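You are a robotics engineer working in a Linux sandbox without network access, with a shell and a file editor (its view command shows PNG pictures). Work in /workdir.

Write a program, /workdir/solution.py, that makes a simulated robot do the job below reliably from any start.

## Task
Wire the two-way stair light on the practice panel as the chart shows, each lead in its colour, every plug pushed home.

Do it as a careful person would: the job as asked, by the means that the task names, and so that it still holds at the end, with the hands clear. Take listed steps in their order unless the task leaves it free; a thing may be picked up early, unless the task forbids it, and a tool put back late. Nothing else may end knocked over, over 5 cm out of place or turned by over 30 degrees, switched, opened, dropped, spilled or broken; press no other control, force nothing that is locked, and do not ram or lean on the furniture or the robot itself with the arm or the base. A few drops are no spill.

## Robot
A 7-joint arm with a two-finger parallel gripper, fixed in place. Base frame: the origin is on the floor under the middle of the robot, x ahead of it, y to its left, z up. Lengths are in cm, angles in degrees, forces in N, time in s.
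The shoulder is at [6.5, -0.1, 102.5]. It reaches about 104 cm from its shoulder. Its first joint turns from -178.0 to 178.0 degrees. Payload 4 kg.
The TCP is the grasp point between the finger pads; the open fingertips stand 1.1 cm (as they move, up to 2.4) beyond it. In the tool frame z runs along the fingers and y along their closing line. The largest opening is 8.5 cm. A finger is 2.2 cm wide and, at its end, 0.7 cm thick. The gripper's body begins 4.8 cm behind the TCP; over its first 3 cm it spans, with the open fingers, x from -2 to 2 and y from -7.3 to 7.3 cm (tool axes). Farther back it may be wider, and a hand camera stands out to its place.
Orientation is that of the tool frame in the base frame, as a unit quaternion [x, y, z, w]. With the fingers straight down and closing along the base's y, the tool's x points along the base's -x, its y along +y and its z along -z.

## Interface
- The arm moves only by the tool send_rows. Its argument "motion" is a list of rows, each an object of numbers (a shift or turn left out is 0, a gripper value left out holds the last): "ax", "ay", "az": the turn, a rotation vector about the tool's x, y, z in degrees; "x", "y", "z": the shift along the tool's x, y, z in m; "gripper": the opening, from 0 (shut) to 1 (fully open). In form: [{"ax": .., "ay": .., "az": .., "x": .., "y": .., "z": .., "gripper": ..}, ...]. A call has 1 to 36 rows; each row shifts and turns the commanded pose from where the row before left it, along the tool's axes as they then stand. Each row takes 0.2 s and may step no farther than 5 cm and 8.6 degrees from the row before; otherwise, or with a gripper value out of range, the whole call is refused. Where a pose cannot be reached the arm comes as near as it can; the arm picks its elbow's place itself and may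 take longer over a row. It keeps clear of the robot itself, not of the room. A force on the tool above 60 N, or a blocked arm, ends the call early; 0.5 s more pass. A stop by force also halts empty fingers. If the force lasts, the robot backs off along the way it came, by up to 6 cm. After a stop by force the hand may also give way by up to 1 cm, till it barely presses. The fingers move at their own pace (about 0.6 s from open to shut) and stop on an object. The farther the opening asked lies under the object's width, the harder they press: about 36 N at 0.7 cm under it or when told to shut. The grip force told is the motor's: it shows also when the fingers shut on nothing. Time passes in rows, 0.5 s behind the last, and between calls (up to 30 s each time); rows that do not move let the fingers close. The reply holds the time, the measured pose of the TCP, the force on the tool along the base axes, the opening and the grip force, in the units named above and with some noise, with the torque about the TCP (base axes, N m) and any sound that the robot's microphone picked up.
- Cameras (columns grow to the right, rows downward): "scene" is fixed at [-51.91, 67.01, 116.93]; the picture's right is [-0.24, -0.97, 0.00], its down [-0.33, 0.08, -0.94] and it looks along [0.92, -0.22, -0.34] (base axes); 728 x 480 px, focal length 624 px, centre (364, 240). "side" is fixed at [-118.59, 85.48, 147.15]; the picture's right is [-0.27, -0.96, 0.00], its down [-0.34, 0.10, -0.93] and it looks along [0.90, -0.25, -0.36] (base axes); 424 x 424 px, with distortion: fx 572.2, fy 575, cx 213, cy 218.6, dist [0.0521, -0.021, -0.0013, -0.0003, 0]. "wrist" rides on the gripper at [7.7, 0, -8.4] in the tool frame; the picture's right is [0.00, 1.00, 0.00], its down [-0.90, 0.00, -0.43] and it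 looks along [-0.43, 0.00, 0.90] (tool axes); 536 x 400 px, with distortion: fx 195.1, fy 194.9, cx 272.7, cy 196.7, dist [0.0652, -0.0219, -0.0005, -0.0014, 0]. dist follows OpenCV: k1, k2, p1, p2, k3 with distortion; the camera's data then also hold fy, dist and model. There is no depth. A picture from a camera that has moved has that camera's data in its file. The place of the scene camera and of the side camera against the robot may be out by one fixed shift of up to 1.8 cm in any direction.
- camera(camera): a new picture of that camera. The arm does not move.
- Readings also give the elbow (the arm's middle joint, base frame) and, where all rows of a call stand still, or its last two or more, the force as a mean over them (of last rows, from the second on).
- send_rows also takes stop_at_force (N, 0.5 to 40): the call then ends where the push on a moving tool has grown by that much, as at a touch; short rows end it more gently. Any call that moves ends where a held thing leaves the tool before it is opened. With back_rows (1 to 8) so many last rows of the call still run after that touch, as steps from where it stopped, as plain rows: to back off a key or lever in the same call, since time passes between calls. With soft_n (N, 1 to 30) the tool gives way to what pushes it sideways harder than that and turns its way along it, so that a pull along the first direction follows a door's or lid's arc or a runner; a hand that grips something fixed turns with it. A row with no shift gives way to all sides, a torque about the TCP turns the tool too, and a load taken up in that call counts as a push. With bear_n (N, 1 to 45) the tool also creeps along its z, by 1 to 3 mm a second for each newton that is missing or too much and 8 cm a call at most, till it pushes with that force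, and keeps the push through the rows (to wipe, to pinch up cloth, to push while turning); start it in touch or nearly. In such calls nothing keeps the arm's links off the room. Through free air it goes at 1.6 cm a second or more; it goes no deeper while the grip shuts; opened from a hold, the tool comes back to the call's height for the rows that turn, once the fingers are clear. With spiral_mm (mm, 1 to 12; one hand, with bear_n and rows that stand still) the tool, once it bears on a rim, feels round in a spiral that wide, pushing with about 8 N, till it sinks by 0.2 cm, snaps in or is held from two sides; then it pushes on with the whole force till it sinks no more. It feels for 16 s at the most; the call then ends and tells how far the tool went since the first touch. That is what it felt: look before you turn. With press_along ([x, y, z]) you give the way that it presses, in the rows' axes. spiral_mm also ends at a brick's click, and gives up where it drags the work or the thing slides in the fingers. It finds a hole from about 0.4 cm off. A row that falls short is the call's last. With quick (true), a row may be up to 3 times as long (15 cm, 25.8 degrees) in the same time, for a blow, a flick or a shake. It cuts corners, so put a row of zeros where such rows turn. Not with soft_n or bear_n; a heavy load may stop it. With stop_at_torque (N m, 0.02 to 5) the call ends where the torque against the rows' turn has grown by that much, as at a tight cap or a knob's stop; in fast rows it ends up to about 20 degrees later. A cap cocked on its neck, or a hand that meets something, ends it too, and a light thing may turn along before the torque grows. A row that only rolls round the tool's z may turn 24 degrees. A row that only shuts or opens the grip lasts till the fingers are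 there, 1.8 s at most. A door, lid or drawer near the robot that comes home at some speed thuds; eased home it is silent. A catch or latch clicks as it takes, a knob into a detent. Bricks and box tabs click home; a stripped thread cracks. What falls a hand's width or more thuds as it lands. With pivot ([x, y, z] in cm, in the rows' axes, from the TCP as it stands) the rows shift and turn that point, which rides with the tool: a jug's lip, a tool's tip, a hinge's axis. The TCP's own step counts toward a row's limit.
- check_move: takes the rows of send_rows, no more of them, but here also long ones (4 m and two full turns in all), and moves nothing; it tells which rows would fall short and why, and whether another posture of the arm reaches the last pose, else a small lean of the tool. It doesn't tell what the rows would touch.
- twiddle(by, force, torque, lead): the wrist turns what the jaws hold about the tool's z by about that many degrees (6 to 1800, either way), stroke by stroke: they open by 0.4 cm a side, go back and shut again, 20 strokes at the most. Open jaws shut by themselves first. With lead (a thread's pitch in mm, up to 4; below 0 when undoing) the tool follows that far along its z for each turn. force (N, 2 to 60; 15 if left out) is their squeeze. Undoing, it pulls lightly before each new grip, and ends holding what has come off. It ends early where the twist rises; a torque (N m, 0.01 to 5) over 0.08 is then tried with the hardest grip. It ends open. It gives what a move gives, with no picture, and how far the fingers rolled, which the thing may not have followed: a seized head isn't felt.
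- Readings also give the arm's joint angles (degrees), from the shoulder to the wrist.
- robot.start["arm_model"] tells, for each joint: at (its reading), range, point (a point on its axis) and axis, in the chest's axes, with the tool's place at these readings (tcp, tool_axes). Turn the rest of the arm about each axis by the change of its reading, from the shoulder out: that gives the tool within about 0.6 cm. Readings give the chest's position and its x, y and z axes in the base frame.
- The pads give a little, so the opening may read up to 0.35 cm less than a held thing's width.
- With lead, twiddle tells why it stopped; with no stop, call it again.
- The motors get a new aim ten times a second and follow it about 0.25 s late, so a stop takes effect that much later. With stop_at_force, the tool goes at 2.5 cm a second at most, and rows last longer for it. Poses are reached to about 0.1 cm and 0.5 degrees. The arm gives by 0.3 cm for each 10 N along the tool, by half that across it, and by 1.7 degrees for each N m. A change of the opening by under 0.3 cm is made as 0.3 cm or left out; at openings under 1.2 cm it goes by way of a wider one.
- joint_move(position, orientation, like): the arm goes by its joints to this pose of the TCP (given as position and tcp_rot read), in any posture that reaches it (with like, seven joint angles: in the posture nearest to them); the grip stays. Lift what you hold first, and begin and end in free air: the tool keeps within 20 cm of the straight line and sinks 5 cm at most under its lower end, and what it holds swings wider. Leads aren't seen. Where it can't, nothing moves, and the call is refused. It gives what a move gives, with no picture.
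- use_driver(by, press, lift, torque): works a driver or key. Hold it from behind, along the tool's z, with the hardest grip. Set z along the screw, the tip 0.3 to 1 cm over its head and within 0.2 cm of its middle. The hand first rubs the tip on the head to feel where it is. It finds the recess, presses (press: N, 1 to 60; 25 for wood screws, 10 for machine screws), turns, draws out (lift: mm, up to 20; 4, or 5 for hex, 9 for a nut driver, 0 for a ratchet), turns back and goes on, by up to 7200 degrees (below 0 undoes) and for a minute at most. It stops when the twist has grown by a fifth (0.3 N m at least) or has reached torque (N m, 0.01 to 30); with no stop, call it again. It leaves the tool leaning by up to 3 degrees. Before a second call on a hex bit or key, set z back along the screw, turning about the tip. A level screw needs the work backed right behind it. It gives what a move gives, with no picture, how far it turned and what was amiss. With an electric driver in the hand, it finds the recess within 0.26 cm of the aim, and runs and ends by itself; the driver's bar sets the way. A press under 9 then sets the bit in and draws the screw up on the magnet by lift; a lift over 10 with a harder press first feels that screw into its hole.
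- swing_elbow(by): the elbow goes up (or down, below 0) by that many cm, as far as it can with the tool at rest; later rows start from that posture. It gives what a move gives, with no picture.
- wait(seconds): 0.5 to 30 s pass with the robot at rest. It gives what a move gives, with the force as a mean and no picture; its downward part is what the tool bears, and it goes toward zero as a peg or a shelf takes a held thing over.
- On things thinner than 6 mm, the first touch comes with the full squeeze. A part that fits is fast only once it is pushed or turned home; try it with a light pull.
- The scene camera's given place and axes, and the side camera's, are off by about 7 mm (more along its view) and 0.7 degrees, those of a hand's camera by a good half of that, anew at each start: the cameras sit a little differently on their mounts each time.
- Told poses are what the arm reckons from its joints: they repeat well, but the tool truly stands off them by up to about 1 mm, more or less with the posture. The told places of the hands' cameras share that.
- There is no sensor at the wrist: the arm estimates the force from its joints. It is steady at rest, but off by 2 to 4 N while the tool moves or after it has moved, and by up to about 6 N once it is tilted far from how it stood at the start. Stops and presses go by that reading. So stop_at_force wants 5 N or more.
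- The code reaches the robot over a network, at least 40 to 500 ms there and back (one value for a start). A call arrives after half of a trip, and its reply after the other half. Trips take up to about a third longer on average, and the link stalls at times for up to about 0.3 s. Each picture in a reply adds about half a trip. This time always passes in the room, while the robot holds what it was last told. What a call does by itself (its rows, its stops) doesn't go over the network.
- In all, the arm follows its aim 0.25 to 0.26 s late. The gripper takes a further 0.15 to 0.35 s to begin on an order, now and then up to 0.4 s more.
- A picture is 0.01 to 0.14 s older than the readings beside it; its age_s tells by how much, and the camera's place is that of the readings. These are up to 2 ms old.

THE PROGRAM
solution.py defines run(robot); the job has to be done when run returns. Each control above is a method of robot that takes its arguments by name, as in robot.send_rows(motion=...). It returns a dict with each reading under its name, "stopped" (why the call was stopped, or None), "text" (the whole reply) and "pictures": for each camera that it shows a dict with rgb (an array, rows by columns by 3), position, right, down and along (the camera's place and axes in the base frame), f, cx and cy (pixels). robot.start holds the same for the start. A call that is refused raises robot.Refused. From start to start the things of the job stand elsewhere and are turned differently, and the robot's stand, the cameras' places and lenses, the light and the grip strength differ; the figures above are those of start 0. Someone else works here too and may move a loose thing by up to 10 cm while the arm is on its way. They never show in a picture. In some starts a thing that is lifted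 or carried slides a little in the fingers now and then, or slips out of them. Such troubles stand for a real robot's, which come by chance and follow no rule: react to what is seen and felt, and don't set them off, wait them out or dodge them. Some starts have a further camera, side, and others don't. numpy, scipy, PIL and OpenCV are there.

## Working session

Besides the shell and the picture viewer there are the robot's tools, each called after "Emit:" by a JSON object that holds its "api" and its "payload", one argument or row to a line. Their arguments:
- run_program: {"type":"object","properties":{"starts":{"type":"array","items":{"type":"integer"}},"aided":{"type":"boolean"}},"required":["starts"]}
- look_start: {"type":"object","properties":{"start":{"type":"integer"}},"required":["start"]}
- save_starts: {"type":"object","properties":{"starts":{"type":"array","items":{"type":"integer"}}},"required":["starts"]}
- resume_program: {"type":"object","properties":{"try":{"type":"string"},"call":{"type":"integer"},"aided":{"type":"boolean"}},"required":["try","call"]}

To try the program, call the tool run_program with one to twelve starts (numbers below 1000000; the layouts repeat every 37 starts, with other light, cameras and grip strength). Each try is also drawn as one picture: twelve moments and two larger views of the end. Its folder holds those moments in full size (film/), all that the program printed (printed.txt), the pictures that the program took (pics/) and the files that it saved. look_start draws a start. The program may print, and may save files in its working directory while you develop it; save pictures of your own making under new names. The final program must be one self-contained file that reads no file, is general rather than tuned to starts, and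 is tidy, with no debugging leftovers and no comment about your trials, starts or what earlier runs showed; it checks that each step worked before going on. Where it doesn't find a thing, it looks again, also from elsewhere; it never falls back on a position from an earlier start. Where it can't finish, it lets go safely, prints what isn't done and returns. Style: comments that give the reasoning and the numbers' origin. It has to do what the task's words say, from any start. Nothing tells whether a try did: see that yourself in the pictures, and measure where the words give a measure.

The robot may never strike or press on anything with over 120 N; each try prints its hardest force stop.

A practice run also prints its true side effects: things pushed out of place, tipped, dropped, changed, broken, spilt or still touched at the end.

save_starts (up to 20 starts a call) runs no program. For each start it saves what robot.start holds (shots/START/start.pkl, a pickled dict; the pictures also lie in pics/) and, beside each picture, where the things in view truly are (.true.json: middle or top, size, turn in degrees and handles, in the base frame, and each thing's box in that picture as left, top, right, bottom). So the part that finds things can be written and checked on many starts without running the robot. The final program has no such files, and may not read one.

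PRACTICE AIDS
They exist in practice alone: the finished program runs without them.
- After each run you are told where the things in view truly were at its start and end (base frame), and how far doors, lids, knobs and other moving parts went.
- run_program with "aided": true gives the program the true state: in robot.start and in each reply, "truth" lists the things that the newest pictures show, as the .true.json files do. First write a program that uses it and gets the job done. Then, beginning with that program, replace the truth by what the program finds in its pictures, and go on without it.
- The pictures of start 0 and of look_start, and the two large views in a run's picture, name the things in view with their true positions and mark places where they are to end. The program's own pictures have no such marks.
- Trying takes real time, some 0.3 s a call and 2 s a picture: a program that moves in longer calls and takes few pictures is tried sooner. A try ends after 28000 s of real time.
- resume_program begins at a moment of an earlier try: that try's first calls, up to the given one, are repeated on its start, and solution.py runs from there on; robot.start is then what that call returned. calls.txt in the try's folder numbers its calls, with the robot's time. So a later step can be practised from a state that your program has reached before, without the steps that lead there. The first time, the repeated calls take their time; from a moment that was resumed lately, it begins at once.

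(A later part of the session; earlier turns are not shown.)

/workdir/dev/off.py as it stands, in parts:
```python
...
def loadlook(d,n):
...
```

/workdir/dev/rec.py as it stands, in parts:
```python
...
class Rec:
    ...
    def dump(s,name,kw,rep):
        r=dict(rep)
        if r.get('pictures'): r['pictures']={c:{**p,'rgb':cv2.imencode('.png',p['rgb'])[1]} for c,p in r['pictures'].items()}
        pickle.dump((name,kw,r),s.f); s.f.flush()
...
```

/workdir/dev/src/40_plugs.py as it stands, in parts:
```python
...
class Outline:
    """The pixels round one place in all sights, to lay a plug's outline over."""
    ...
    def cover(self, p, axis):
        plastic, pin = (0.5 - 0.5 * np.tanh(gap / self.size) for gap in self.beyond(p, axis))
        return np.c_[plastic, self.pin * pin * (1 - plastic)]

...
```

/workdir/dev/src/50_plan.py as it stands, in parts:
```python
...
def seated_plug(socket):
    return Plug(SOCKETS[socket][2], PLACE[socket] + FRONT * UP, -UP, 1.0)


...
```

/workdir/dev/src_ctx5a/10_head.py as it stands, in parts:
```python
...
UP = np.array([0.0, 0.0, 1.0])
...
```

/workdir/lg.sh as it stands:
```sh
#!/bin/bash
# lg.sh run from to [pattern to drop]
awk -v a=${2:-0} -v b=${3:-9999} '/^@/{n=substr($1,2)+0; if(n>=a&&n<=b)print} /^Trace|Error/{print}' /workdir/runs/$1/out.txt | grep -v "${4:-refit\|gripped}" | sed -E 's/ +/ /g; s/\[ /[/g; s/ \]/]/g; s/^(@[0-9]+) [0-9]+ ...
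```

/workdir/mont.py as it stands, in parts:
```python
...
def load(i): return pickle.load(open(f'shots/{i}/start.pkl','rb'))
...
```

View /workdir/runs/020_start22/film.png

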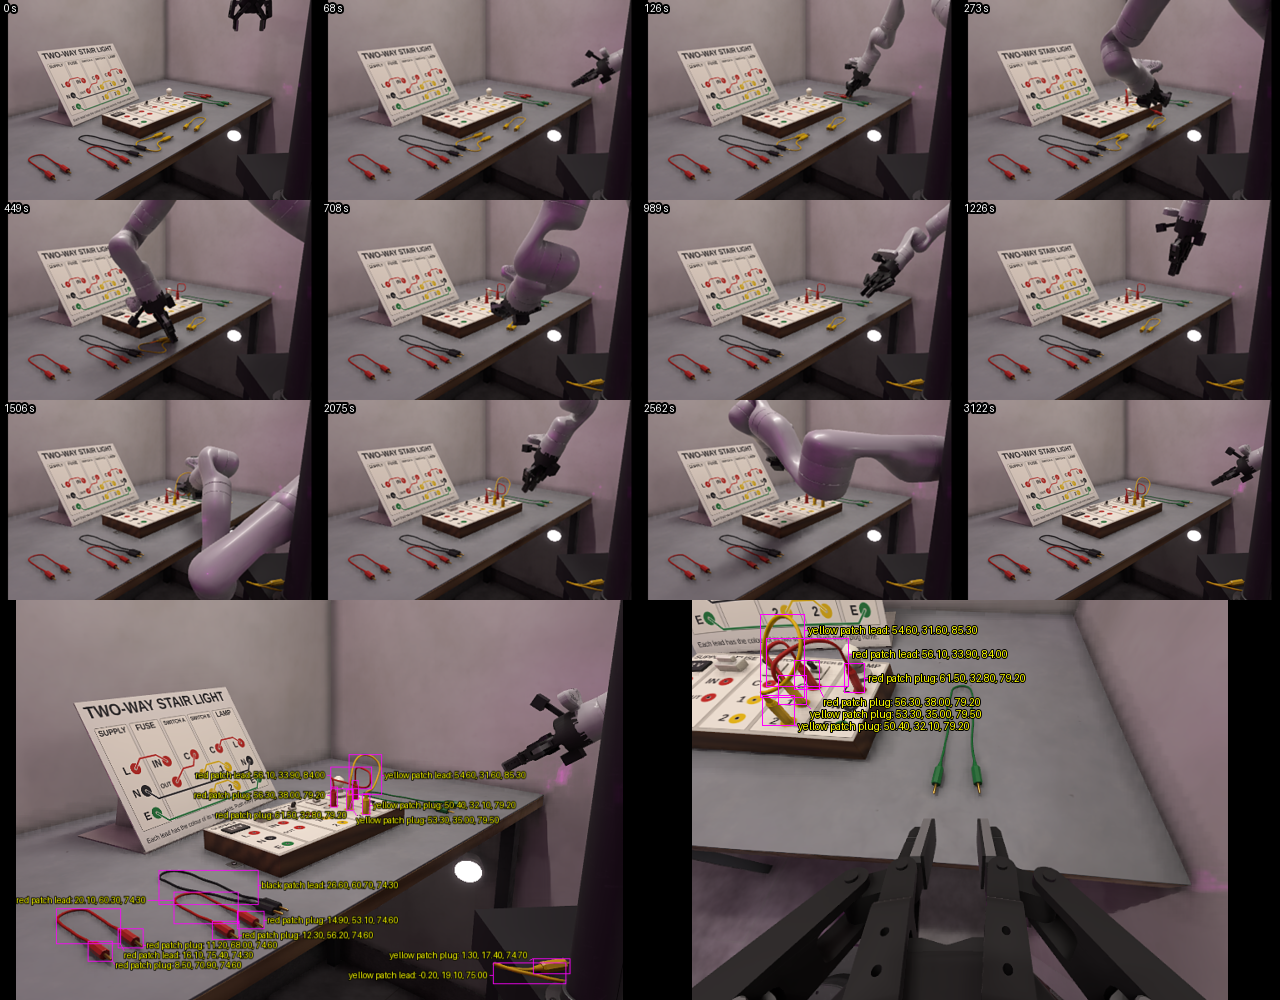

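```bash
cd /workdir; grep -E "^  #(28[7-9]|29[0-9]|30[0-8]) " runs/020_start22/out.txt | cut -c1-260; ls runs/020_start22/ | head -30; cat dev/crop.py | head -30
```

```text
  #287 camera {'camera': 'wrist'} real 769
  #288 check every row is in reach
  #289 send_ 20  t 640.0 p [39.6, 35.87, 86.99] F [-0.3, -0.6, -0.3] w 2.75 q [7, 33, -34, 121, -40, 9, -53] 
  #290 send_ 14 {'stop_at_force': 10} t 643.5 p [40.31, 39.43, 81.45] F [0.2, -1.8, -1.1] w 2.75 q [12, 44, -36, 118, -40, -1, -52] 
  #291 send_ 1  t 645.0 p [40.34, 39.45, 81.46] F [0.3, -0.9, -0.6] w 0.26 q [12, 43, -35, 118, -40, -1, -53] 
  #292 send_ 36 {'stop_at_force': 10} t 651.0 p [32.96, 37.75, 84.69] F [6.5, -0.6, -0.9] w 0.26 q [10, 44, -35, 105, -16, 39, -34] stopped in row 26: the force on the tool changed by as much as was asked; the commanded po
  #293 send_ 1  t 653.4 p [33.08, 37.8, 84.68] F [1.9, -0.6, -0.4] w 2.85 q [10, 44, -35, 104, -16, 39, -34] 
  #294 send_ 4  t 654.9 p [35.19, 34.87, 90.02] F [5.9, 0.3, -4.4] w 2.85 q [5, 38, -36, 102, -17, 49, -34] 
  #295 check every row is in reach
  #296 send_ 16  t 658.7 p [37.18, 34.46, 94.67] F [12.3, 2.9, -13.3] w 2.85 q [18, 26, -32, 98, 5, 52, -39] stopped in row 10: the force on the tool passed its limit at 64 N (the readings are from a
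  #297 send_ 1  t 659.6 p [37.82, 34.33, 96.01] F [20.2, 4.3, -25.0] w 2.82 q [18, 25, -32, 96, 4, 55, -39] 
  #298 send_ 2  t 660.9 p [39.04, 33.79, 97.48] F [9.0, 3.7, -21.2] w 2.82 q [20, 25, -30, 93, 6, 59, -42] stopped in row 2: the force on the tool passed its limit at 74 N (the readings are from af
  #299 joint 0  t 663.3 p [38.32, 35.78, 97.56] F [16.2, 2.3, -20.9] w 2.75 q [45, 23, -6, 92, 5, 60, -15] the force on the tool passed its limit at 62 N (the readings are from after the stop); the
  #300 check every row is in reach
  #301 send_ 7  t 666.0 p [37.61, 30.12, 94.66] F [19.4, 14.4, -18.4] w 2.72 q [12, 11, -29, 128, -15, 12, 40] stopped in row 6: the force on the tool passed its limit at 64 N (the readings are from af
  #302 send_ 1  t 667.5 p [37.98, 30.41, 96.24] F [26.8, 21.0, -28.0] w 2.4 q [10, 9, -30, 126, -15, 16, 40] 
  #303 send_ 2  t 668.6 p [38.94, 31.0, 97.51] F [18.8, 15.3, -25.4] w 2.43 q [12, 8, -29, 124, -12, 16, 35] stopped in row 2: the force on the tool passed its limit at 86 N (the readings are from af
  #304 joint 0  t 672.2 p [40.12, 32.6, 100.04] F [26.4, 17.6, -44.0] w 2.43 q [44, 20, -1, 90, 2, 64, -3] 
  #305 check every row is in reach
  #306 send_ 6  t 674.8 p [28.4, 22.06, 94.89] F [0.4, -1.1, -0.2] w 2.21 q [20, 1, 0, 134, -39, 41, 85] heard: pop, thud 
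  #307 check every row is in reach
  #308 send_ 9  t 679.9 p [23.32, 32.27, 91.71] F [-0.9, -0.6, -1.3] w 2.21 q [61, 15, -27, 129, 57, 43, -116] 
calls.txt
film
film.png
look035.pkl
look064.pkl
look086.pkl
look1003.pkl
look1016.pkl
look1029.pkl
look1042.pkl
look1055.pkl
look1072.pkl
look1086.pkl
look1104.pkl
look1123.pkl
look1140.pkl
look1154.pkl
look116.pkl
look1166.pkl
look1182.pkl
look1196.pkl
look1210.pkl
look1224.pkl
look1246.pkl
look1258.pkl
look1276.pkl
look1292.pkl
look1308.pkl
look1321.pkl
look1337.pkl
# crop.py run look x,y,z half out : crops of all views of a look round a panel-frame point
from off import *
run,ns,pt,half=sys.argv[1],sys.argv[2],np.array([float(v) for v in sys.argv[3].split(',')]),float(sys.argv[4])
rows=[]
for n in ns.split(','):
    job,vs,L=loadlook(run,int(n)); t=[]
    for v in vs[:5]:
        c=v.project(pt); r=half*v.focal[0]/np.linalg.norm(pt-v.p); k=170/r
        t.append(cv2.warpAffine(v.rgb[...,::-1],np.array([[k,0,170-k*c[0]],[0,k,170-k*c[1]]]),(340,340),flags=cv2.INTER_CUBIC))
    while len(t)<5: t.append(np.zeros((340,340,3),np.uint8))
    rows.append(np.hstack(t))
im=np.vstack(rows); 
while not im[:,-340:].any(): im=im[:,:-340]
cv2.imwrite('/workdir/v/a.png',im)
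```

```bash
cd /workdir; for s in 21 6 9 13; do echo == $s; W=170 bash lg.sh 020_start$s 0 9999 "refit\|gripped\|pushed\|lowered\|gaps\|spiral\| all \|found" | sed -E 's/ q[0-9.]+//; s/pick\[/[/' | cut -c1-150; done
```

```text
== 21
@48 squeezed 2.61
@56 squeezed 2.61
@72 plan c21.5 r[32.3 -10.3 -3.3][0.49 -0.87 0] a72 d0.5 m0 [119 0 -18] -> lamp L [15.9 2.4 4.5] [120 0 72] n7
@103 FORCED TOW
@103 plan c5.7 r[14.4 -3.2 1][0.2 0.96 0.22] a90 d0.5 m0 [-102 0 -12] -> None [20.7 -9.6 1.5] [-117 0 -12] n4
@108 cord 0.29 [0.05 0.06 -0.05]
@109 towed stopped in row 8: the force on the tool changed by as much as was asked
@124 plan c2.9 r[12.9 -10.3 -2.1][-0.2 -0.77 -0.6] a64 d1.1 m0 [83 10 11] -> switch B C [7.4 2.7 4.8] [90 0 64] n5
@191 plan c27.7 y[-16.5 -13.1 -3.3][0.73 0.69 -0] a72 d0.5 m0 [-137 0 -18] -> switch A 1 [0.4 -2.1 4.5] [100 0 72] n7
@197 slid [-3.3 -3.06 0] [0.22 0.08 -0.93] [1.84 1.41 7.2]
@200 trouble something lay under the fingers
@219 plan c22.5 y[-18.2 -14.1 -3.3][0.98 0.22 0] a48 d0.5 m0 [-168 0 -42] -> switch A 1 [0.4 -2 5.4] [100 0 48] n7
@226 slid [4.39 1 0] [-0.06 -0.07 -0.82] [-2.69 -0.57 4.7]
@229 trouble something lay under the fingers
@242 plan c3.1 y[-14.2 -16.1 -2.6][-0.79 -0.57 0.23] a90 d0.8 m0 [36 0 -13] -> None [-16.2 -13.9 -0.3] [29 0 -13] n4
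@247 cord 1.33 [0.02 0.06 -0.04]
@249 trouble the fingers did not close on the cord alone
@262 plan c7.7 y[-14.2 -16.2 -3.3][0.81 0.59 0] a64 d0.5 m0 [-144 0 -26] -> switch A 1 [0 -2.1 4.8] [90 0 64] n7
@292 FORCED TOW
@292 plan c4.2 y[4.6 -5.6 1.4][0.52 0.71 0.48] a120 d1.1 m1 [59 11 -1] -> None [7.9 -11.5 2.4] [-10 11 -1] n4
@302 cord 0.29 [0.04 0.03 -0.01]
@303 towed None
@318 plan c2.1 y[8.3 -9.9 -2][-0.41 -0.71 -0.57] a64 d1.1 m0 [67 10 10] -> switch B 1 [6.9 -1.4 4.8] [70 0 64] n5
@413 plan c25.1 y[-0.4 -17 -3.3][-0.99 0.16 0] a48 d0.5 m0 [-9 0 -42] -> switch A 2 [0 -6.2 5.4] [90 0 48] n7
@420 slid [-4.44 0.75 0] [0.51 -0.03 -0.17] [5.59 -0.21 7.5]
@423 trouble something lay under the fingers
@461 plan c23.5 y[-4.3 -16.3 -3.3][-0.94 0.33 0] a80 d0.5 m0 [-19 0 -10] -> switch B 2 [7.8 -6.2 4.2] [100 0 80] n7
@467 slid [-4.26 1.46 0] [0.17 -0.16 -1.27] [3.54 -3.68 7.3]
@470 trouble something lay under the fingers
@483 plan c6.6 y[1.5 -15.1 -3.4][0.97 -0.11 0.24] a120 d0.5 m0 [173 0 16] -> None [-3.2 -14.3 -0.3] [164 0 16] n4
@487 cord 0.00 [-0.13 0.05 0.17]
@488 towed None
@513 plan c26.3 y[-7 -15.3 -3.3][-0.81 0.58 -0] a80 d0.5 m0 [-36 0 -10] -> switch A 2 [0.4 -6.2 4.2] [100 0 80] n7
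@519 slid [-3.67 2.61 0] [0.22 -0.02 -1.17] [1.98 -2.97 5.9]
@522 trouble something lay under the fingers
@534 plan c26.0 y[-8.7 -13.4 -3.3][-0.59 0.81 -0] a80 d0.5 m0 [-54 0 -10] -> switch A 2 [0.7 -6.1 4.2] [110 0 80] n7
@540 slid [2.69 -3.61 -0] [-0.03 0.06 -1.06] [-4.17 0.21 5.8]
@543 trouble something lay under the fingers
@556 plan c24.7 y[-8.5 -15.4 -3.3][-0.82 0.57 0] a56 d0.5 m0 [-35 0 -34] -> switch A 2 [0 -6.3 5.1] [90 0 56] n7
@562 slid [-3.69 2.58 0] [-0.06 -0.11 -0.81] [-0.64 -1.77 0.9]
@565 trouble something lay under the fingers
@580 plan c6.2 y[-9.3 -15.3 -3][-0.9 0.14 0.41] a120 d0.5 m1 [161 -22 -4] -> None [-13.6 -16.4 -0] [153 -22 -4] n4
@584 cord 0.00 [0.06 0.05 0]
@585 towed None
@600 plan c30.3 y[-12.2 -13.2 -3.3][-0.81 0.58 0] a80 d0.5 m0 [-36 0 -10] -> switch A 2 [0.4 -6.2 4.2] [100 0 80] n7
@606 slid [3.65 -2.63 -0] [-0.07 0.11 -0.83] [-4.31 2.47 8.4]
@609 trouble something lay under the fingers
@624 plan c19.9 y[-10.1 -15.1 -2.5][-0.87 -0.22 0.45] a72 d0.5 m0 [14 0 -45] -> switch A 2 [-1.6 -5.6 4.5] [40 0 72] n7
@631 slid [-4.49 0.34 0] [0.19 0.16 -0.83] [3.89 -0.49 7.9]
@634 trouble something lay under the fingers
@647 plan c29.2 y[-10.9 -14.7 -3.3][-0.85 0.52 -0] a48 d0.5 m0 [-31 0 -42] -> switch A 2 [0 -6.2 5.4] [90 0 48] n7
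@653 slid [-3.83 2.37 -0] [0.17 -0.13 -0.16] [3.46 -4.03 5.5]
@656 trouble something lay under the fingers
@668 plan c6.0 y[-6.4 -16.2 -3.4][0.97 -0.25 0.03] a90 d0.5 m0 [166 0 -1] -> None [-10.7 -16.8 -0.7] [169 0 -1] n4
@676 cord 0.29 [0.05 0 0.04]
@677 towed None
@694 plan c7.9 y[-16.9 -10.8 -3.3][-0.94 0.34 0] a64 d0.5 m0 [-20 0 -26] -> switch A 2 [-1.1 -6.1 4.8] [60 0 64] n7
@724 FORCED TOW
@724 plan c3.6 y[6.2 -4 3][0.35 0.64 0.69] a90 d1.1 m1 [99 33 55] -> None [7.6 -10.5 1.7] [93 33 55] n4
@729 cord 0.23 [0.01 0.03 0.03]
@730 towed None
@750 plan c5.1 y[2.7 -9.2 -2][-0.6 -0.55 -0.59] a64 d0.8 m0 [76 37 21] -> switch B 2 [7.4 -6 4.8] [90 0 64] n5
== 6
@43 squeezed 2.60
@51 squeezed 2.60
@67 plan c12.9 r[37.4 -8.3 -3.3][0.35 -0.94 0] a48 d0.5 m0 [110 0 -42] -> switch B C [8.1 2.3 5.4] [110 0 48] n7
@104 FORCED TOW
@104 plan c5.2 r[3.3 -5.6 1][-0.44 0.81 0.38] a120 d0.8 m0 [-61 0 8] -> None [21.9 -3.2 2.5] [-60 0 8] n4
@108 cord 0.28 [0.03 -0.02 0.12]
@110 towed None
@132 plan c3.0 r[21 1.9 -2.3][0.71 0.41 -0.57] a64 d0.8 m0 [-172 -29 15] -> lamp L [16 2.8 4.8] [130 0 64] n5
@171 plan c35.9 y[-6.4 -14.2 -3.3][0.99 -0.1 0] a48 d0.5 m0 [174 0 -42] -> switch A 1 [1.5 -1.3 5.4] [140 0 48] n7
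@177 slid [4.48 -0.46 -0] [-0.25 0.06 0] [-3.6 0.8 5.7]
@180 trouble something lay under the fingers
@199 plan c14.9 y[-3.4 -13.2 -3.3][1 0.06 0] a64 d0.5 m0 [-177 0 -26] -> switch B 1 [8.5 -1.9 4.8] [120 0 64] n7
@234 FORCED TOW
@234 plan c4.7 y[2.9 -6 0.6][-0.44 0.81 0.38] a120 d0.5 m0 [-61 0 8] -> None [-0.8 -12.1 1.6] [-44 0 8] n4
@238 cord 0.28 [0.03 -0.11 -0.02]
@239 towed None
@277 plan c4.5 y[1.3 -11 -2.3][0.34 -0.77 -0.53] a48 d1.1 m0 [120 10 -9] -> switch A 1 [0.7 -1.2 5.4] [120 0 48] n5
@310 plan c22.0 y[6.5 -13.5 -3.3][-0.92 -0.39 0] a64 d0.5 m0 [23 0 -26] -> switch B 2 [8.8 -5.8 4.8] [130 0 64] n7
@322 trouble the plug did not snap home
@341 plan c3.8 y[7.4 -4.2 1.6][0 0 -1] a72 d1.1 m0 [114 0 72] -> switch B 2 [8.9 -4.2 5] [180 0 72] n3
@362 trouble something is caught under the plug
@374 plan c5.0 y[7.4 -4.2 1.6][0 0 -1] a48 d1.1 m0 [126 0 48] -> switch B 2 [8.8 -4 5.9] [-170 0 48] n5
@411 FORCED TOW
@411 plan c5.1 y[2.9 -9.2 -1.4][-0.83 0.46 0.33] a60 d0.8 m0 [-33 11 -49] -> None [3.9 -13.1 0.3] [-31 11 -49] n4
@415 cord 0.64 [0.04 0.09 0.04]
@416 towed None
@434 plan c5.2 y[5.9 -13.1 -3][0.77 -0.55 -0.33] a64 d1.1 m0 [144 0 -6] -> switch A 2 [-1.3 -5 4.8] [30 0 64] n5
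== 9
@43 squeezed 2.61
@51 squeezed 2.61
@67 plan c13.7 r[31.1 1.7 -3.3][-0.17 -0.99 0] a135 d0.5 m1 [-100 0 -45] -> None [29.6 -10.4 -1.1] [-105 0 -45] n4
@89 plan c11.3 r[29.8 -9 -3.3][-0.26 -0.96 0] a64 d0.5 m0 [75 0 -26] -> switch B C [7.8 2.1 4.8] [100 0 64] n7
@118 FORCED TOW
@118 plan c5.1 r[9.7 -6.4 0.6][0.38 0.86 0.35] a120 d0.5 m0 [-114 0 10] -> None [23.9 2.1 1.8] [-112 0 10] n4
@122 cord 0.27 [-0.05 0.02 0.04]
@124 towed None
@145 plan c3.3 r[21.3 0.5 -3][0.25 -0.95 -0.17] a64 d0.5 m0 [105 0 -16] -> lamp L [14.8 2.1 4.8] [90 0 64] n5
@175 plan c20.1 y[-4.6 -16.5 -3.3][0.93 -0.37 0] a48 d0.5 m0 [158 0 -42] -> switch A 1 [1 -1.7 5.4] [120 0 48] n7
@181 slid [4.19 -1.64 0] [-0.29 0.04 -0.37] [-4.17 0.78 6.6]
@184 trouble something lay under the fingers
@203 plan c20.4 y[3.8 -14.2 -3.3][-0.93 -0.36 0] a56 d0.5 m0 [21 0 -34] -> switch B 1 [5.4 -0.7 5.1] [20 0 56] n7
@210 slid [-4.22 -1.57 0] [0.24 0 -0.11] [4.17 1.34 7.1]
@213 trouble something lay under the fingers
@230 plan c4.6 y[-5.9 -16.4 -3.4][-1 0.07 0.07] a120 d0.5 m0 [-4 0 26] -> None [-10.5 -13.3 -0.4] [3 0 26] n4
@238 cord 0.27 [-0.05 0.07 0.01]
@239 towed None
@260 plan c10.1 y[-5.2 -12.8 -3.3][0.99 0.1 0] a64 d0.5 m0 [-174 0 -26] -> switch A 1 [1.4 -1.6 4.8] [130 0 64] n7
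@291 FORCED TOW
@291 plan c3.6 y[-6.6 -4.4 2.2][-0.48 0.65 0.59] a90 d1.1 m0 [-54 0 -36] -> None [-11.2 -10.1 1.5] [-7 0 -36] n4
@299 cord 0.23 [0.05 -0.04 -0.01]
@300 towed None
@318 plan c4.8 y[0 0 1.2][0 0 -1] a48 d1.1 m0 [30 0 48] -> switch B 1 [7.6 -1.4 5.9] [100 0 48] n7
@358 plan c15.2 y[15.3 -12.5 -3.3][1 -0.09 0] a72 d0.5 m0 [175 0 -18] -> switch A 1 [1.1 -1.8 4.5] [120 0 72] n5
@366 trouble the fingers did not close on the plug alone
@381 plan c18.5 y[15.3 -12.2 -3.3][1 -0.06 0] a64 d0.5 m0 [176 0 -26] -> switch A 1 [1.1 -1.9 4.8] [120 0 64] n5
@427 plan c24.1 y[0.9 -14.9 -3.3][-0.9 -0.44 0] a72 d0.5 m0 [26 0 -18] -> switch A 2 [-1.8 -5.3 4.5] [30 0 72] n7
@436 plan c25.0 y[0.9 -14.9 -3.3][-0.9 -0.44 0] a64 d0.5 m0 [26 0 -26] -> switch A 2 [-1.9 -5.3 4.8] [30 0 64] n7
@445 plan c25.1 y[0.9 -14.9 -3.3][-0.9 -0.44 0] a80 d0.5 m0 [26 0 -10] -> switch B 2 [7.8 -6.2 4.2] [100 0 80] n7
@451 slid [-4.07 -1.92 0] [-0.03 -0.05 -0.27] [-0.14 0.85 -1]
@454 trouble something lay under the fingers
@473 plan c12.0 y[-0.7 -13.5 -3.3][-0.99 0.1 0] a64 d0.5 m0 [-6 0 -26] -> switch A 2 [-2 -4.9 4.8] [20 0 64] n7
@502 FORCED TOW
@502 plan c3.5 y[5.4 -8.4 0.2][0.52 0.71 0.48] a120 d1.1 m0 [-98 -41 -9] -> None [9.7 -12.7 1.5] [-102 -41 -9] n4
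@510 cord 0.27 [-0.02 -0.01 0.03]
@511 towed None
@529 plan c2.5 y[5.5 -12.3 -2.5][-0.29 -0.82 -0.5] a64 d1.1 m0 [76 10 4] -> switch B 2 [7.9 -5.6 4.8] [110 0 64] n5
== 13
@54 squeezed 2.60
@65 squeezed 2.60
@81 plan c9.8 r[37.9 5.1 -3.3][-0.59 -0.81 0] a90 d0.5 m0 [54 0 -0] -> None [32.1 -2.8 -1.2] [60 0 0] n4
@109 plan c12.3 r[32.1 -2.8 -3.3][-0.63 -0.78 0] a72 d0.5 m0 [51 0 -18] -> lamp L [15.9 2.4 4.5] [120 0 72] n7
@140 FORCED TOW
@140 plan c5.0 r[7.6 -4.8 1.8][-0.24 0.83 0.51] a120 d1.1 m0 [-87 21 -3] -> None [20.1 -10.5 3] [-86 21 -3] n4
@147 cord 0.28 [-0.06 0.11 0.05]
@149 towed None
@167 plan c6.2 r[18.3 -9.1 -2.2][0.74 -0.43 -0.51] a56 d1.1 m0 [137 -20 -1] -> switch B C [8.2 2.9 5.1] [120 0 56] n5
@195 plan c19.0 y[2.7 -12.9 -3.3][-0.99 0.17 0] a48 d0.5 m0 [-10 0 -42] -> switch B 1 [8.1 -1.9 5.4] [110 0 48] n7
@201 slid [-4.42 0.84 0] [0.04 -0.1 -0.98] [0.64 2.33 1.9]
@204 trouble something lay under the fingers
@218 plan c27.7 y[-5.2 -15 -3.3][0.83 0.56 0] a48 d0.5 m0 [-146 0 -42] -> switch A 1 [-1 -1.7 5.4] [60 0 48] n7
@226 trouble the fingers did not close on the plug alone
@298 plan c5.8 y[3 -13.4 -2.6][-0.96 -0.06 0.28] a60 d0.8 m1 [-177 0 46] -> None [6.5 -15.9 -0.4] [-160 0 46] n4
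@302 cord 0.28 [0.05 0.08 0.08]
@303 towed None
@334 plan c8.1 y[0.8 -17.9 -3.3][-0.95 -0.32 0] a48 d0.5 m0 [19 0 -42] -> switch B 1 [8.1 -1.9 5.4] [110 0 48] n7
@363 FORCED TOW
@363 plan c4.0 y[3.5 -8.1 -0.8][-0.33 0.53 0.78] a120 d0.5 m0 [-87 22 -27] -> None [2.2 -13.5 -0.9] [15 0 60] n4
@372 plan c4.0 y[3.5 -8.1 -0.8][-0.33 0.53 0.78] a120 d0.5 m0 [-87 22 -27] -> None [0.2 -13.5 -0.9] [15 0 60] n4
@381 plan c4.1 y[3.5 -8.1 -0.8][-0.33 0.53 0.78] a120 d0.5 m0 [-87 22 -27] -> None [2.1 -15 -0.9] [0 0 60] n4
@411 plan c6.9 y[2.8 -11.3 -3.3][-0.12 0.99 0] a72 d0.5 m0 [-83 0 -18] -> switch A 1 [-1.1 -1.8 4.5] [60 0 72] n5
@441 plan c11.9 y[-5.5 -13.3 -3.3][1 0.08 0] a56 d0.5 m0 [-175 0 -34] -> switch A 2 [1.8 -5.3 5.1] [150 0 56] n7
@471 FORCED TOW
@471 plan c2.6 y[-4.2 -8.4 -0.6][-0.44 0.81 0.38] a90 d0.8 m1 [96 -44 31] -> None [-4.9 -13.9 0.3] [98 -44 31] n4
@475 cord 0.68 [-0.04 -0.04 0.07]
@476 towed None
@494 plan c1.9 y[-1.8 -11 -2.6][0.62 -0.62 -0.48] a64 d1.1 m0 [129 -11 3] -> switch B 2 [8.4 -5.4 4.8] [130 0 64] n5
```

```bash
cd /workdir; grep -c "travel stopped" runs/01[2-9]*/out.txt | grep -v ":0"; echo; grep -H "passed its limit\|blocked" runs/01[239]*/out.txt | grep "  #" | sed -E 's/q \[[^]]*\]//' | cut -c1-200; echo; grep -H "pop\|thud" runs/01[239]*/out.txt | grep "  #" | sed -E 's/q \[[^]]*\]//' | cut -c1-200
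```

```text
runs/019_start25/out.txt:1
runs/019_start4/out.txt:1

runs/019_start21/out.txt:  #159 send_ 2  t 324.4 p [67.98, 30.84, 79.9] F [-5.1, -2.1, 4.7] w 1.33  stopped in row 2: the arm was blocked; the commanded pose is now the measured one
runs/019_start21/out.txt:  #527 send_ 6  t 1161.2 p [62.53, 36.31, 79.85] F [-6.1, -1.0, 3.8] w 1.28  heard: snap stopped in row 6: the force on the tool passed its limit at 61 N (the readings are fro
runs/019_start25/out.txt:  #299 send_ 11  t 699.0 p [27.21, 27.81, 88.48] F [1.8, -0.6, 1.2] w 2.83  stopped in row 11: the arm was blocked (arm near the robot's body); the commanded pose is 

runs/013_start15/out.txt:  #61 send_ 1  t 112.2 p [19.38, 34.52, 89.23] F [-1.1, 0.0, -1.1] w 2.79  heard: thud 
runs/013_start4/out.txt:  #139 send_ 8  t 311.7 p [61.04, 23.59, 83.86] F [1.5, 2.4, -2.3] w 1.28  heard: pop 
runs/013_start4/out.txt:  #196 send_ 36  t 458.5 p [52.14, 26.28, 86.19] F [2.0, -0.2, 0.9] w 1.28  heard: pop 
runs/013_start4/out.txt:  #225 send_ 36  t 535.1 p [50.86, 24.4, 86.73] F [1.4, 1.1, 0.3] w 1.36  heard: pop 
runs/013_start4/out.txt:  #259 send_ 36  t 615.7 p [47.87, 21.28, 88.42] F [1.3, -1.6, -0.4] w 1.41  heard: pop 
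runs/013_start4/out.txt:  #293 send_ 36  t 702.1 p [55.64, 29.59, 82.73] F [1.4, 1.0, -0.4] w 1.41  heard: pop 
runs/013_start4/out.txt:  #326 send_ 36  t 785.0 p [50.75, 24.5, 86.81] F [2.2, 2.5, 0.5] w 1.41  heard: pop 
runs/013_start4/out.txt:  #361 send_ 36  t 868.1 p [47.87, 21.22, 88.46] F [1.8, 1.4, -1.6] w 1.32  heard: pop 
runs/013_start4/out.txt:  #393 send_ 36  t 967.6 p [55.61, 29.52, 82.88] F [3.7, 0.4, -0.7] w 1.32  heard: pop 
runs/013_start4/out.txt:  #427 send_ 36  t 1047.4 p [50.78, 24.35, 86.68] F [0.2, -0.5, -0.4] w 1.32  heard: pop 
runs/013_start4/out.txt:  #461 send_ 36  t 1127.9 p [47.94, 21.26, 88.57] F [2.2, 1.5, -0.3] w 1.32  heard: pop 
runs/013_start4/out.txt:  #495 send_ 36  t 1217.5 p [55.74, 29.47, 82.83] F [2.7, -0.2, -1.1] w 1.32  heard: pop 
runs/013_start4/out.txt:  #529 send_ 36  t 1301.2 p [50.81, 24.46, 86.83] F [1.7, 1.6, -0.2] w 1.32  heard: pop 
runs/013_start4/out.txt:  #564 send_ 36  t 1385.2 p [47.87, 21.29, 88.62] F [-0.5, 1.1, -0.6] w 1.32  heard: pop 
runs/013_start4/out.txt:  #599 send_ 36  t 1470.9 p [55.67, 29.49, 82.81] F [2.5, 1.9, -0.1] w 1.32  heard: pop 
runs/013_start4/out.txt:  #632 send_ 36  t 1552.0 p [50.87, 24.37, 86.76] F [1.1, 0.0, -1.4] w 1.32  heard: pop 
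runs/013_start7/out.txt:  #331 send_ 1  t 547.3 p [12.5, 30.89, 90.68] F [0.1, -0.9, -1.1] w 2.79  heard: thud 
runs/019_start17/out.txt:  #66 send_ 1  t 122.3 p [26.62, 34.41, 89.76] F [2.8, -0.2, 1.6] w 2.77  heard: thud 
runs/019_start17/out.txt:  #276 send_ 20  t 530.7 p [44.41, 41.49, 83.93] F [1.8, -1.1, -0.5] w 1.29  heard: pop 
runs/019_start21/out.txt:  #307 send_ 36  t 678.1 p [59.86, 33.44, 85.91] F [-4.7, -1.3, 0.5] w 1.28  heard: pop 
runs/019_start21/out.txt:  #367 send_ 13  t 805.3 p [62.21, 36.37, 83.32] F [-3.8, -0.4, 2.9] w 1.33  heard: pop 
runs/019_start21/out.txt:  #395 send_ 36  t 865.5 p [61.42, 35.15, 85.25] F [-4.3, -0.4, 0.2] w 1.33  heard: pop 
runs/019_start21/out.txt:  #426 send_ 36  t 934.0 p [63.46, 36.43, 83.26] F [-4.1, -1.2, 1.6] w 1.33  heard: pop 
runs/019_start21/out.txt:  #455 send_ 35  t 998.4 p [63.47, 36.54, 83.38] F [-1.8, 0.5, 1.4] w 1.39  heard: pop 
runs/019_start21/out.txt:  #485 send_ 36  t 1060.3 p [62.45, 36.96, 85.13] F [-2.3, -1.7, 1.9] w 1.39  heard: pop 
runs/019_start21/out.txt:  #517 send_ 36  t 1137.2 p [59.77, 33.51, 85.87] F [-4.4, -0.2, 0.8] w 1.36  heard: pop 
runs/019_start21/out.txt:  #551 send_ 36  t 1221.5 p [62.93, 36.5, 84.61] F [-4.7, -0.3, -0.9] w 1.33  heard: pop 
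runs/019_start21/out.txt:  #582 send_ 34  t 1280.0 p [63.42, 36.44, 83.34] F [-2.8, 1.2, 0.8] w 1.28  heard: pop 
runs/019_start21/out.txt:  #613 send_ 36  t 1359.6 p [63.52, 36.47, 83.41] F [-3.2, -1.8, 0.6] w 1.33  heard: pop 
runs/019_start21/out.txt:  #894 send_ 20  t 1992.7 p [55.61, 31.76, 83.94] F [-7.2, -0.5, 0.2] w 1.33  heard: pop 
runs/019_start22/out.txt:  #552 send_ 35  t 1248.7 p [53.13, 33.68, 83.22] F [1.7, -1.1, 0.3] w 1.34  heard: pop 
runs/019_start22/out.txt:  #1397 send_ 36  t 3094.8 p [35.0, 44.33, 87.19] F [-0.3, 0.0, -1.2] w 1.31  heard: pop 
```

```bash
cd /workdir; W=200 bash lg.sh 020_start21 72 150 "refit\|gaps" ;  W=200 bash lg.sh 020_start22 590 612 "refit\|gaps\|found"; W=200 bash lg.sh 020_start22 644 690 "refit\|gaps\|found"
```

```text
@72 found [switch B C | lamp L] [32.24 -10.3 -3.34] [r[35.7 -8.2 -3.3][0.49 -0.87 0] q0.90 | r[32.3 -10.3 -3.3][0.49 -0.87 0] q0.87]
@72 plan c21.5 r[32.3 -10.3 -3.3][0.49 -0.87 0] q0.87 a72 d0.5 m0 pick[119 0 -18] -> lamp L [15.9 2.4 4.5] [120 0 72] n7
@78 gripped 1.28 [0.01 0 -0.1]
@80 lowered 0.58 [-0.64 -1.34 7.9]
@81 spiral [-0.03 0.05 -1.11] stopped in row 10: it sank and bears again, or is held from two sides
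@82 pushed [0.07 -6.43 12.9] 1.10 
@83 pushed [-0.78 -0.78 16.4] 1.19 
@84 pushed [0.14 -1.7 20.6] 1.25 
@85 pushed [-1.34 -1.48 29.1] 1.36 
@86 pushed [-1.56 -0.99 35.5] 1.47 
@87 pushed [0.07 2.47 34.5] 2.03 heard: snap
@88 pushed [2.76 5.3 12.7] 2.03 heard: snap
@89 pushed [0.42 1.41 6.1] 2.03 heard: snap
@103 found [switch B C] [11.84 -7 -1] [r[13.1 -9.8 -1.2][-0.23 -0.87 -0.44] q0.98]
@103 FORCED TOW
@103 plan c5.7 r[14.4 -3.2 1][0.2 0.96 0.22] q0.98 a90 d0.5 m0 pick[-102 0 -12] -> None [20.7 -9.6 1.5] [-117 0 -12] n4
@108 cord 0.29 [0.05 0.06 -0.05]
@109 towed stopped in row 8: the force on the tool changed by as much as was asked
@124 found [switch B C] [12.99 -9.97 1.42] [r[12.9 -10.3 -2.1][-0.2 -0.77 -0.6] q0.98]
@124 plan c2.9 r[12.9 -10.3 -2.1][-0.2 -0.77 -0.6] q0.98 a64 d1.1 m0 pick[83 10 11] -> switch B C [7.4 2.7 4.8] [90 0 64] n5
@134 gripped 1.39 [0.03 0.06 0.11]
@136 lowered 0.49 [-2.19 -5.16 8.4]
@137 spiral [-0.03 0 -1.03] stopped in row 10: it sank and bears again, or is held from two sides
@138 pushed [-1.2 -4.03 11.1] 1.02 
@139 pushed [-0.71 -1.56 16.4] 1.07 
@140 pushed [-0.71 -2.4 23.7] 1.08 
@141 pushed [0.14 -0.28 23.6] 1.57 heard: snap
@142 pushed [0.85 -0.28 26.2] 1.58 heard: snap
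@143 pushed [0.64 3.75 9.3] 1.58 heard: snap
@144 pushed [0.92 1.48 5.5] 1.58 heard: snap
@590 plan c12.7 y[-5.4 -13.5 -3.3][-0.93 -0.36 0] q0.86 a64 d0.5 m0 pick[21 0 -26] -> switch B 1 [6.3 -1.9 4.8] [60 0 64] n5
@596 gripped 1.28 [0.09 0.02 0.04]
@598 lowered 0.67 [0.85 -1.41 2.6]
@599 spiral [0.09 0.03 -1.23] stopped in row 10: it sank and bears again, or is held from two sides
@600 pushed [-0.5 -1.34 9.7] 1.48 
@601 pushed [0.42 0.57 16.6] 1.65 heard: snap
@602 pushed [0.5 0.64 26.6] 1.66 heard: snap
@603 pushed [0.85 0.28 3.7] 1.66 heard: snap
@644 plan c3.1 y[8.6 -8.4 -1.9][-0.55 -0.39 -0.74] q0.94 a48 d0.8 m0 pick[87 36 23] -> switch B 2 [7.7 -5.9 5.4] [100 0 48] n7
@653 gripped 1.41 [0.04 0 0.02]
@655 lowered 0.66 [-0.71 -1.84 4.8]
@656 spiral [-0.52 0.6 -0.88] None
@657 pushed [-1.56 -0.56 12.4] 0.86 
@658 pushed [-1.41 0.57 19] 0.87 
@659 pushed [-0.77 4.88 20.9] 1.07 
@660 pushed [-0.56 5.8 23] 1.60 
@661 pushed [-0.99 6.08 25.1] 2.17 
@662 pushed [1.2 -0.21 6.6] 2.19 
@664 trouble the plug did not snap home
@676 plan c5.5 y[12.5 -10.5 -2.9][0.73 -0.59 -0.35] q0.90 a72 d0.8 m0 pick[137 -11 3] -> switch B 2 [6.2 -5.6 4.5] [50 0 72] n7
@682 gripped 1.34 [-0.05 -0.02 -0.03]
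@688 trouble the plug did not arrive: it fell short
```

```bash
cd /workdir/dev; cat crops.py; python crops.py 4 020_start21:103:14.8,4.2,1 020_start21:124:14.8,4.2,1 020_start22:624:7.4,0,1 020_start22:644:7.4,0,1
```

```text
# crops.py run:look:x,y,z ...  (one row each)
from off import *
rows=[]; half=float(sys.argv[1]); S=130
for a in sys.argv[2:]:
    run,n,pt=a.split(':'); pt=np.array([float(v) for v in pt.split(',')])
    job,vs,L=loadlook(run,int(n)); t=[]
    for v in vs[:4]:
        c=v.project(pt); r=half*v.focal[0]/np.linalg.norm(pt-v.p); k=S/r
        t.append(cv2.warpAffine(v.rgb[...,::-1],np.array([[k,0,S-k*c[0]],[0,k,S-k*c[1]]]),(2*S,2*S),flags=cv2.INTER_CUBIC))
    while len(t)<4: t.append(np.zeros((2*S,2*S,3),np.uint8))
    im=np.hstack(t); cv2.putText(im,run[9:]+':'+n,(2,14),0,0.5,(255,0,0),1); rows.append(im)
cv2.imwrite('/workdir/v/a.png',np.vstack(rows))
```

View /workdir/v/a.png

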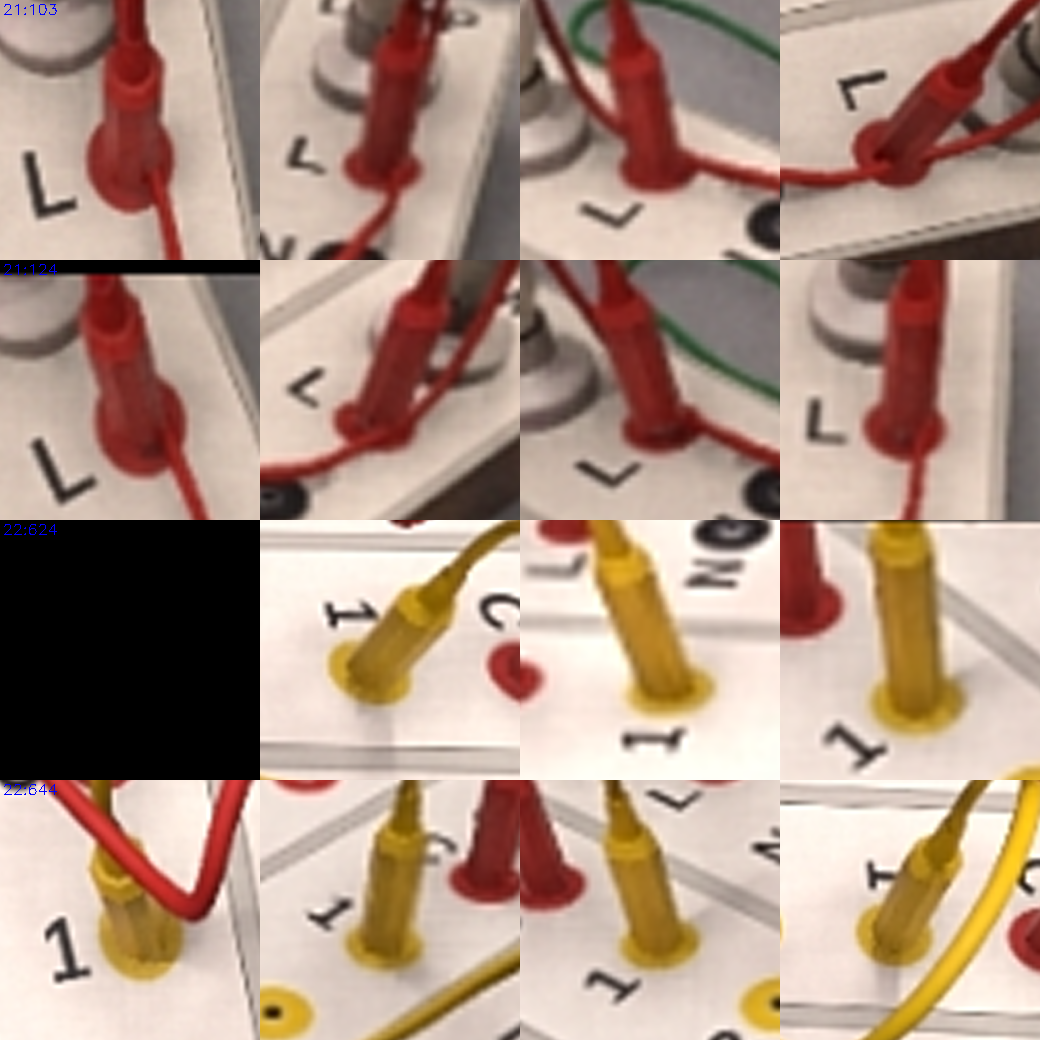

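```bash
cd /workdir/dev; cat off.py; nproc; free -g | head -2; cat > proud.py <<'EOF'
from off import *
import glob, os
from multiprocessing import Pool
def one(a):
    run,n=a
    try: job,vs,L=loadlook(run,n)
    except Exception as e: return []
    out=[]
    for s in L['seated']:
        plug=seated_plug(s)
        if np.linalg.norm((plug.p-L['centre'])[:2])>16: continue
        o=Outline(vs,plug.colour,plug.p+0.8*UP)
        hs=np.arange(-0.5,0.91,0.05)
        top=(o.eyes[:,2]>1.6)
        g=[]
        for h in hs:
            c=o.cover(plug.p+h*UP,plug.axis)[:,0]
            g.append([np.sum((o.side**2*c*(2*o.shown[:,0]-c))[top&(o.sight==k)]) for k in range(len(vs))])
        g=np.array(g)
        out.append((run,n,s,float(np.linalg.norm((plug.p-L['centre'])[:2])),g,np.array([v.p for v in vs])))
    return out
if __name__=='__main__':
    jobs=[]
    for run in sys.argv[1:]:
        jobs+=[(run,int(os.path.basename(f)[4:-4])) for f in sorted(glob.glob(f'/workdir/runs/{run}/look*.pkl'))][:40]
    with Pool(os.cpu_count()) as p: R=sum(p.map(one,jobs,4),[])
    pickle.dump(R,open('/tmp/proud.pkl','wb')); print(len(R))
EOF
time python proud.py 020_start21 019_start26 019_start4 019_start8 019_start18 019_start19 019_start23 019_start24
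```

```text
# offline helpers
import glob, pickle, json, sys, time
for f in sorted(glob.glob('/workdir/dev/src/*.py')): exec(compile(open(f).read(),f,'exec'))
np.set_printoptions(precision=2, suppress=True, linewidth=200)
def mkview(d):
    v=View.__new__(View); v.__dict__.update(d); v.told=Pose(*v.told); return v
def survey(s):
    vs,mount,o,h=pickle.load(open(f'/workdir/runs/008_start{s}/views.pkl','rb'))
    return [mkview(d).place(mount,o,turn('Z',h)) for d in vs],o,h
def truth(s,o,h):
    out={}
    for f in glob.glob(f'/workdir/shots/{s}/pics/*.true.json'):
        d=json.load(open(f)); d=d if isinstance(d,list) else d.get('things',d)
        for t in d:
            if 'plug' in t['name']: out[tuple(t['centre'])]=(t['name'].split()[0],(np.array(t['centre'])-o)@turn('Z',h),level(t['yaw']-90-h))
    return list(out.values())
def records(d):
    f=open(f'/workdir/runs/{d}/rec.pkl','rb'); out=[]
    while True:
        try: out.append(pickle.load(f))
        except EOFError: return out
def loadlook(d,n):
    L=pickle.load(open(f'/workdir/runs/{d}/look{n:03d}.pkl','rb'))
    class Rb: pass
    rb=Rb(); rb.start=L['reading']; job=Job(rb); job.arm.set_frame(L['origin'],heading_of(L['axes'][:,0])); job.chart=Pose(*L['chart']); job.seated=list(L['seated']); job.clutter=L['clutter']; job.mount=L['mount']
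    job.loose={c:[Plug(*p) for p in l] for c,l in L['loose'].items()}
    vs=[]
    for d in L['views']:
        v=Sight.__new__(Sight); v.__dict__.update(d); v.rgb=cv2.imdecode(d['rgb'],1); v.told=Pose(*v.told); vs.append(v.analyse(job.chart))
    return job,vs,L
def frame(s):
    st=pickle.load(open(f'/workdir/shots/{s}/start.pkl','rb')); m=match_panel(View(st['pictures']['wrist'])); o=m.origin.copy(); o[2]=78; return o,turn('Z',round(m.heading/45)*45),st
2
               total        used        free      shared  buff/cache   available
Mem:               3           0           3           0           0           3
291
real	1m25.805s
user	2m47.051s
sys	0m1.921s
```

```bash
cd /workdir/dev; cat > proud2.py <<'EOF'
import pickle,numpy as np
np.set_printoptions(precision=2, suppress=True, linewidth=200)
R=pickle.load(open('/tmp/proud.pkl','rb')); hs=np.arange(-0.5,0.91,0.05)
from collections import defaultdict
D=defaultdict(list)
for run,n,s,d,g,eyes in R:
    t=g.sum(1); D[(run,s)].append((n,hs[t.argmax()],d))
allh=[]
for k,v in D.items():
    print(k[0][4:],k[1],' '.join('%d:%.2f'%(n,h) for n,h,d in v[:9]))
    allh+=[h for n,h,d in v]
print(np.percentile(allh,[1,5,25,50,75,95,99]))
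EOF
python proud2.py | cut -c1-150 | awk 'NR<=60 || /^\[/'
```

```text
start21 lamp L 103:-0.30 124:0.05
start21 switch B C 292:-0.40 318:-0.35 724:-0.30
start21 switch A 1 292:-0.50 318:-0.50 369:-0.50 413:-0.50 461:-0.50 724:-0.50 750:-0.50
start21 switch B 1 369:-0.50 413:-0.30 461:-0.35 724:-0.50 750:-0.30
start21 switch A 2 724:-0.50 750:-0.50
start26 supply L 104:-0.50 292:-0.45 603:-0.45
start26 switch B C 198:-0.50 361:-0.50 428:-0.50 603:-0.50
start26 fuse IN 292:-0.50 428:-0.45 603:-0.50
start26 fuse OUT 292:-0.50 361:-0.30 398:-0.20 428:-0.25 603:-0.50
start26 lamp L 361:-0.50 573:-0.40 603:-0.50
start26 switch A C 361:-0.50 428:-0.45 603:-0.50
start26 switch B 1 361:-0.50 428:-0.15 603:-0.30
start26 switch A 1 428:-0.40 603:-0.50
start26 switch A 2 428:-0.50 603:-0.50
start26 lamp N 545:-0.50 573:-0.50 603:-0.50
start26 lamp E 573:-0.50 603:-0.50
start26 switch B 2 603:-0.50
start26 supply N 603:-0.50
start26 supply E 603:-0.50
start4 fuse IN 94:-0.40 254:-0.30 317:-0.45 548:-0.50
start4 lamp L 160:-0.45 379:-0.20 548:-0.30
start4 supply L 254:-0.30 548:-0.50
start4 fuse OUT 254:-0.50 317:-0.50 379:-0.25 548:-0.50
start4 switch B C 317:-0.45 379:-0.40 548:-0.50
start4 switch A C 317:-0.45 379:-0.35 548:-0.50
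start4 switch A 1 317:-0.50 379:-0.50 548:-0.50
start4 switch B 1 347:-0.50 379:-0.40 548:-0.35
start4 switch B 2 379:-0.50 548:-0.50
start4 lamp N 486:-0.50 516:-0.50 548:-0.50
start4 lamp E 516:-0.40 548:0.20
start4 switch A 2 548:-0.50
start4 supply N 548:-0.45
start4 supply E 548:-0.50
start8 fuse IN 88:-0.45 226:-0.40 355:-0.30 502:-0.45
start8 switch B C 144:-0.35 293:-0.45 355:-0.30 502:-0.50
start8 supply L 226:-0.40 385:-0.25 414:-0.50 502:-0.30
start8 fuse OUT 226:-0.40 293:-0.50 355:0.05 502:-0.40
start8 lamp L 293:-0.35 471:-0.35 502:-0.45
start8 switch A C 293:-0.35 355:-0.40 502:-0.35
start8 switch B 1 293:-0.35 355:-0.35 502:-0.40
start8 switch A 1 355:-0.30 502:-0.40
start8 switch A 2 355:-0.50 502:-0.50
start8 supply N 414:-0.45 502:-0.45
start8 lamp N 444:-0.50 471:-0.50 502:-0.25
start8 lamp E 471:-0.50 502:-0.15
start8 switch B 2 502:-0.50
start8 supply E 502:-0.50
start18 supply L 117:-0.50 129:-0.40 232:-0.50 345:-0.50 684:-0.45
start18 lamp L 206:-0.40 440:-0.30 539:-0.40 622:-0.40 651:-0.45 684:-0.50
start18 fuse IN 345:-0.50 684:-0.50
start18 fuse OUT 345:-0.50 410:-0.25 440:-0.30 539:-0.45 684:-0.50
start18 switch B C 440:-0.50 472:-0.50 539:-0.50 684:-0.50
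start18 switch A C 440:-0.50 539:-0.50 684:-0.50
start18 switch B 1 440:-0.50 472:-0.50 539:-0.50 684:-0.50
start18 switch A 1 539:-0.50 684:-0.50
start18 switch B 2 539:-0.50 684:-0.50
start18 lamp N 622:-0.50 651:-0.50 684:-0.50
start18 lamp E 651:-0.50 684:-0.40
start18 switch A 2 684:-0.50
start18 supply N 684:0.15
[-0.5  -0.5  -0.5  -0.5  -0.4  -0.25  0.2 ]
```

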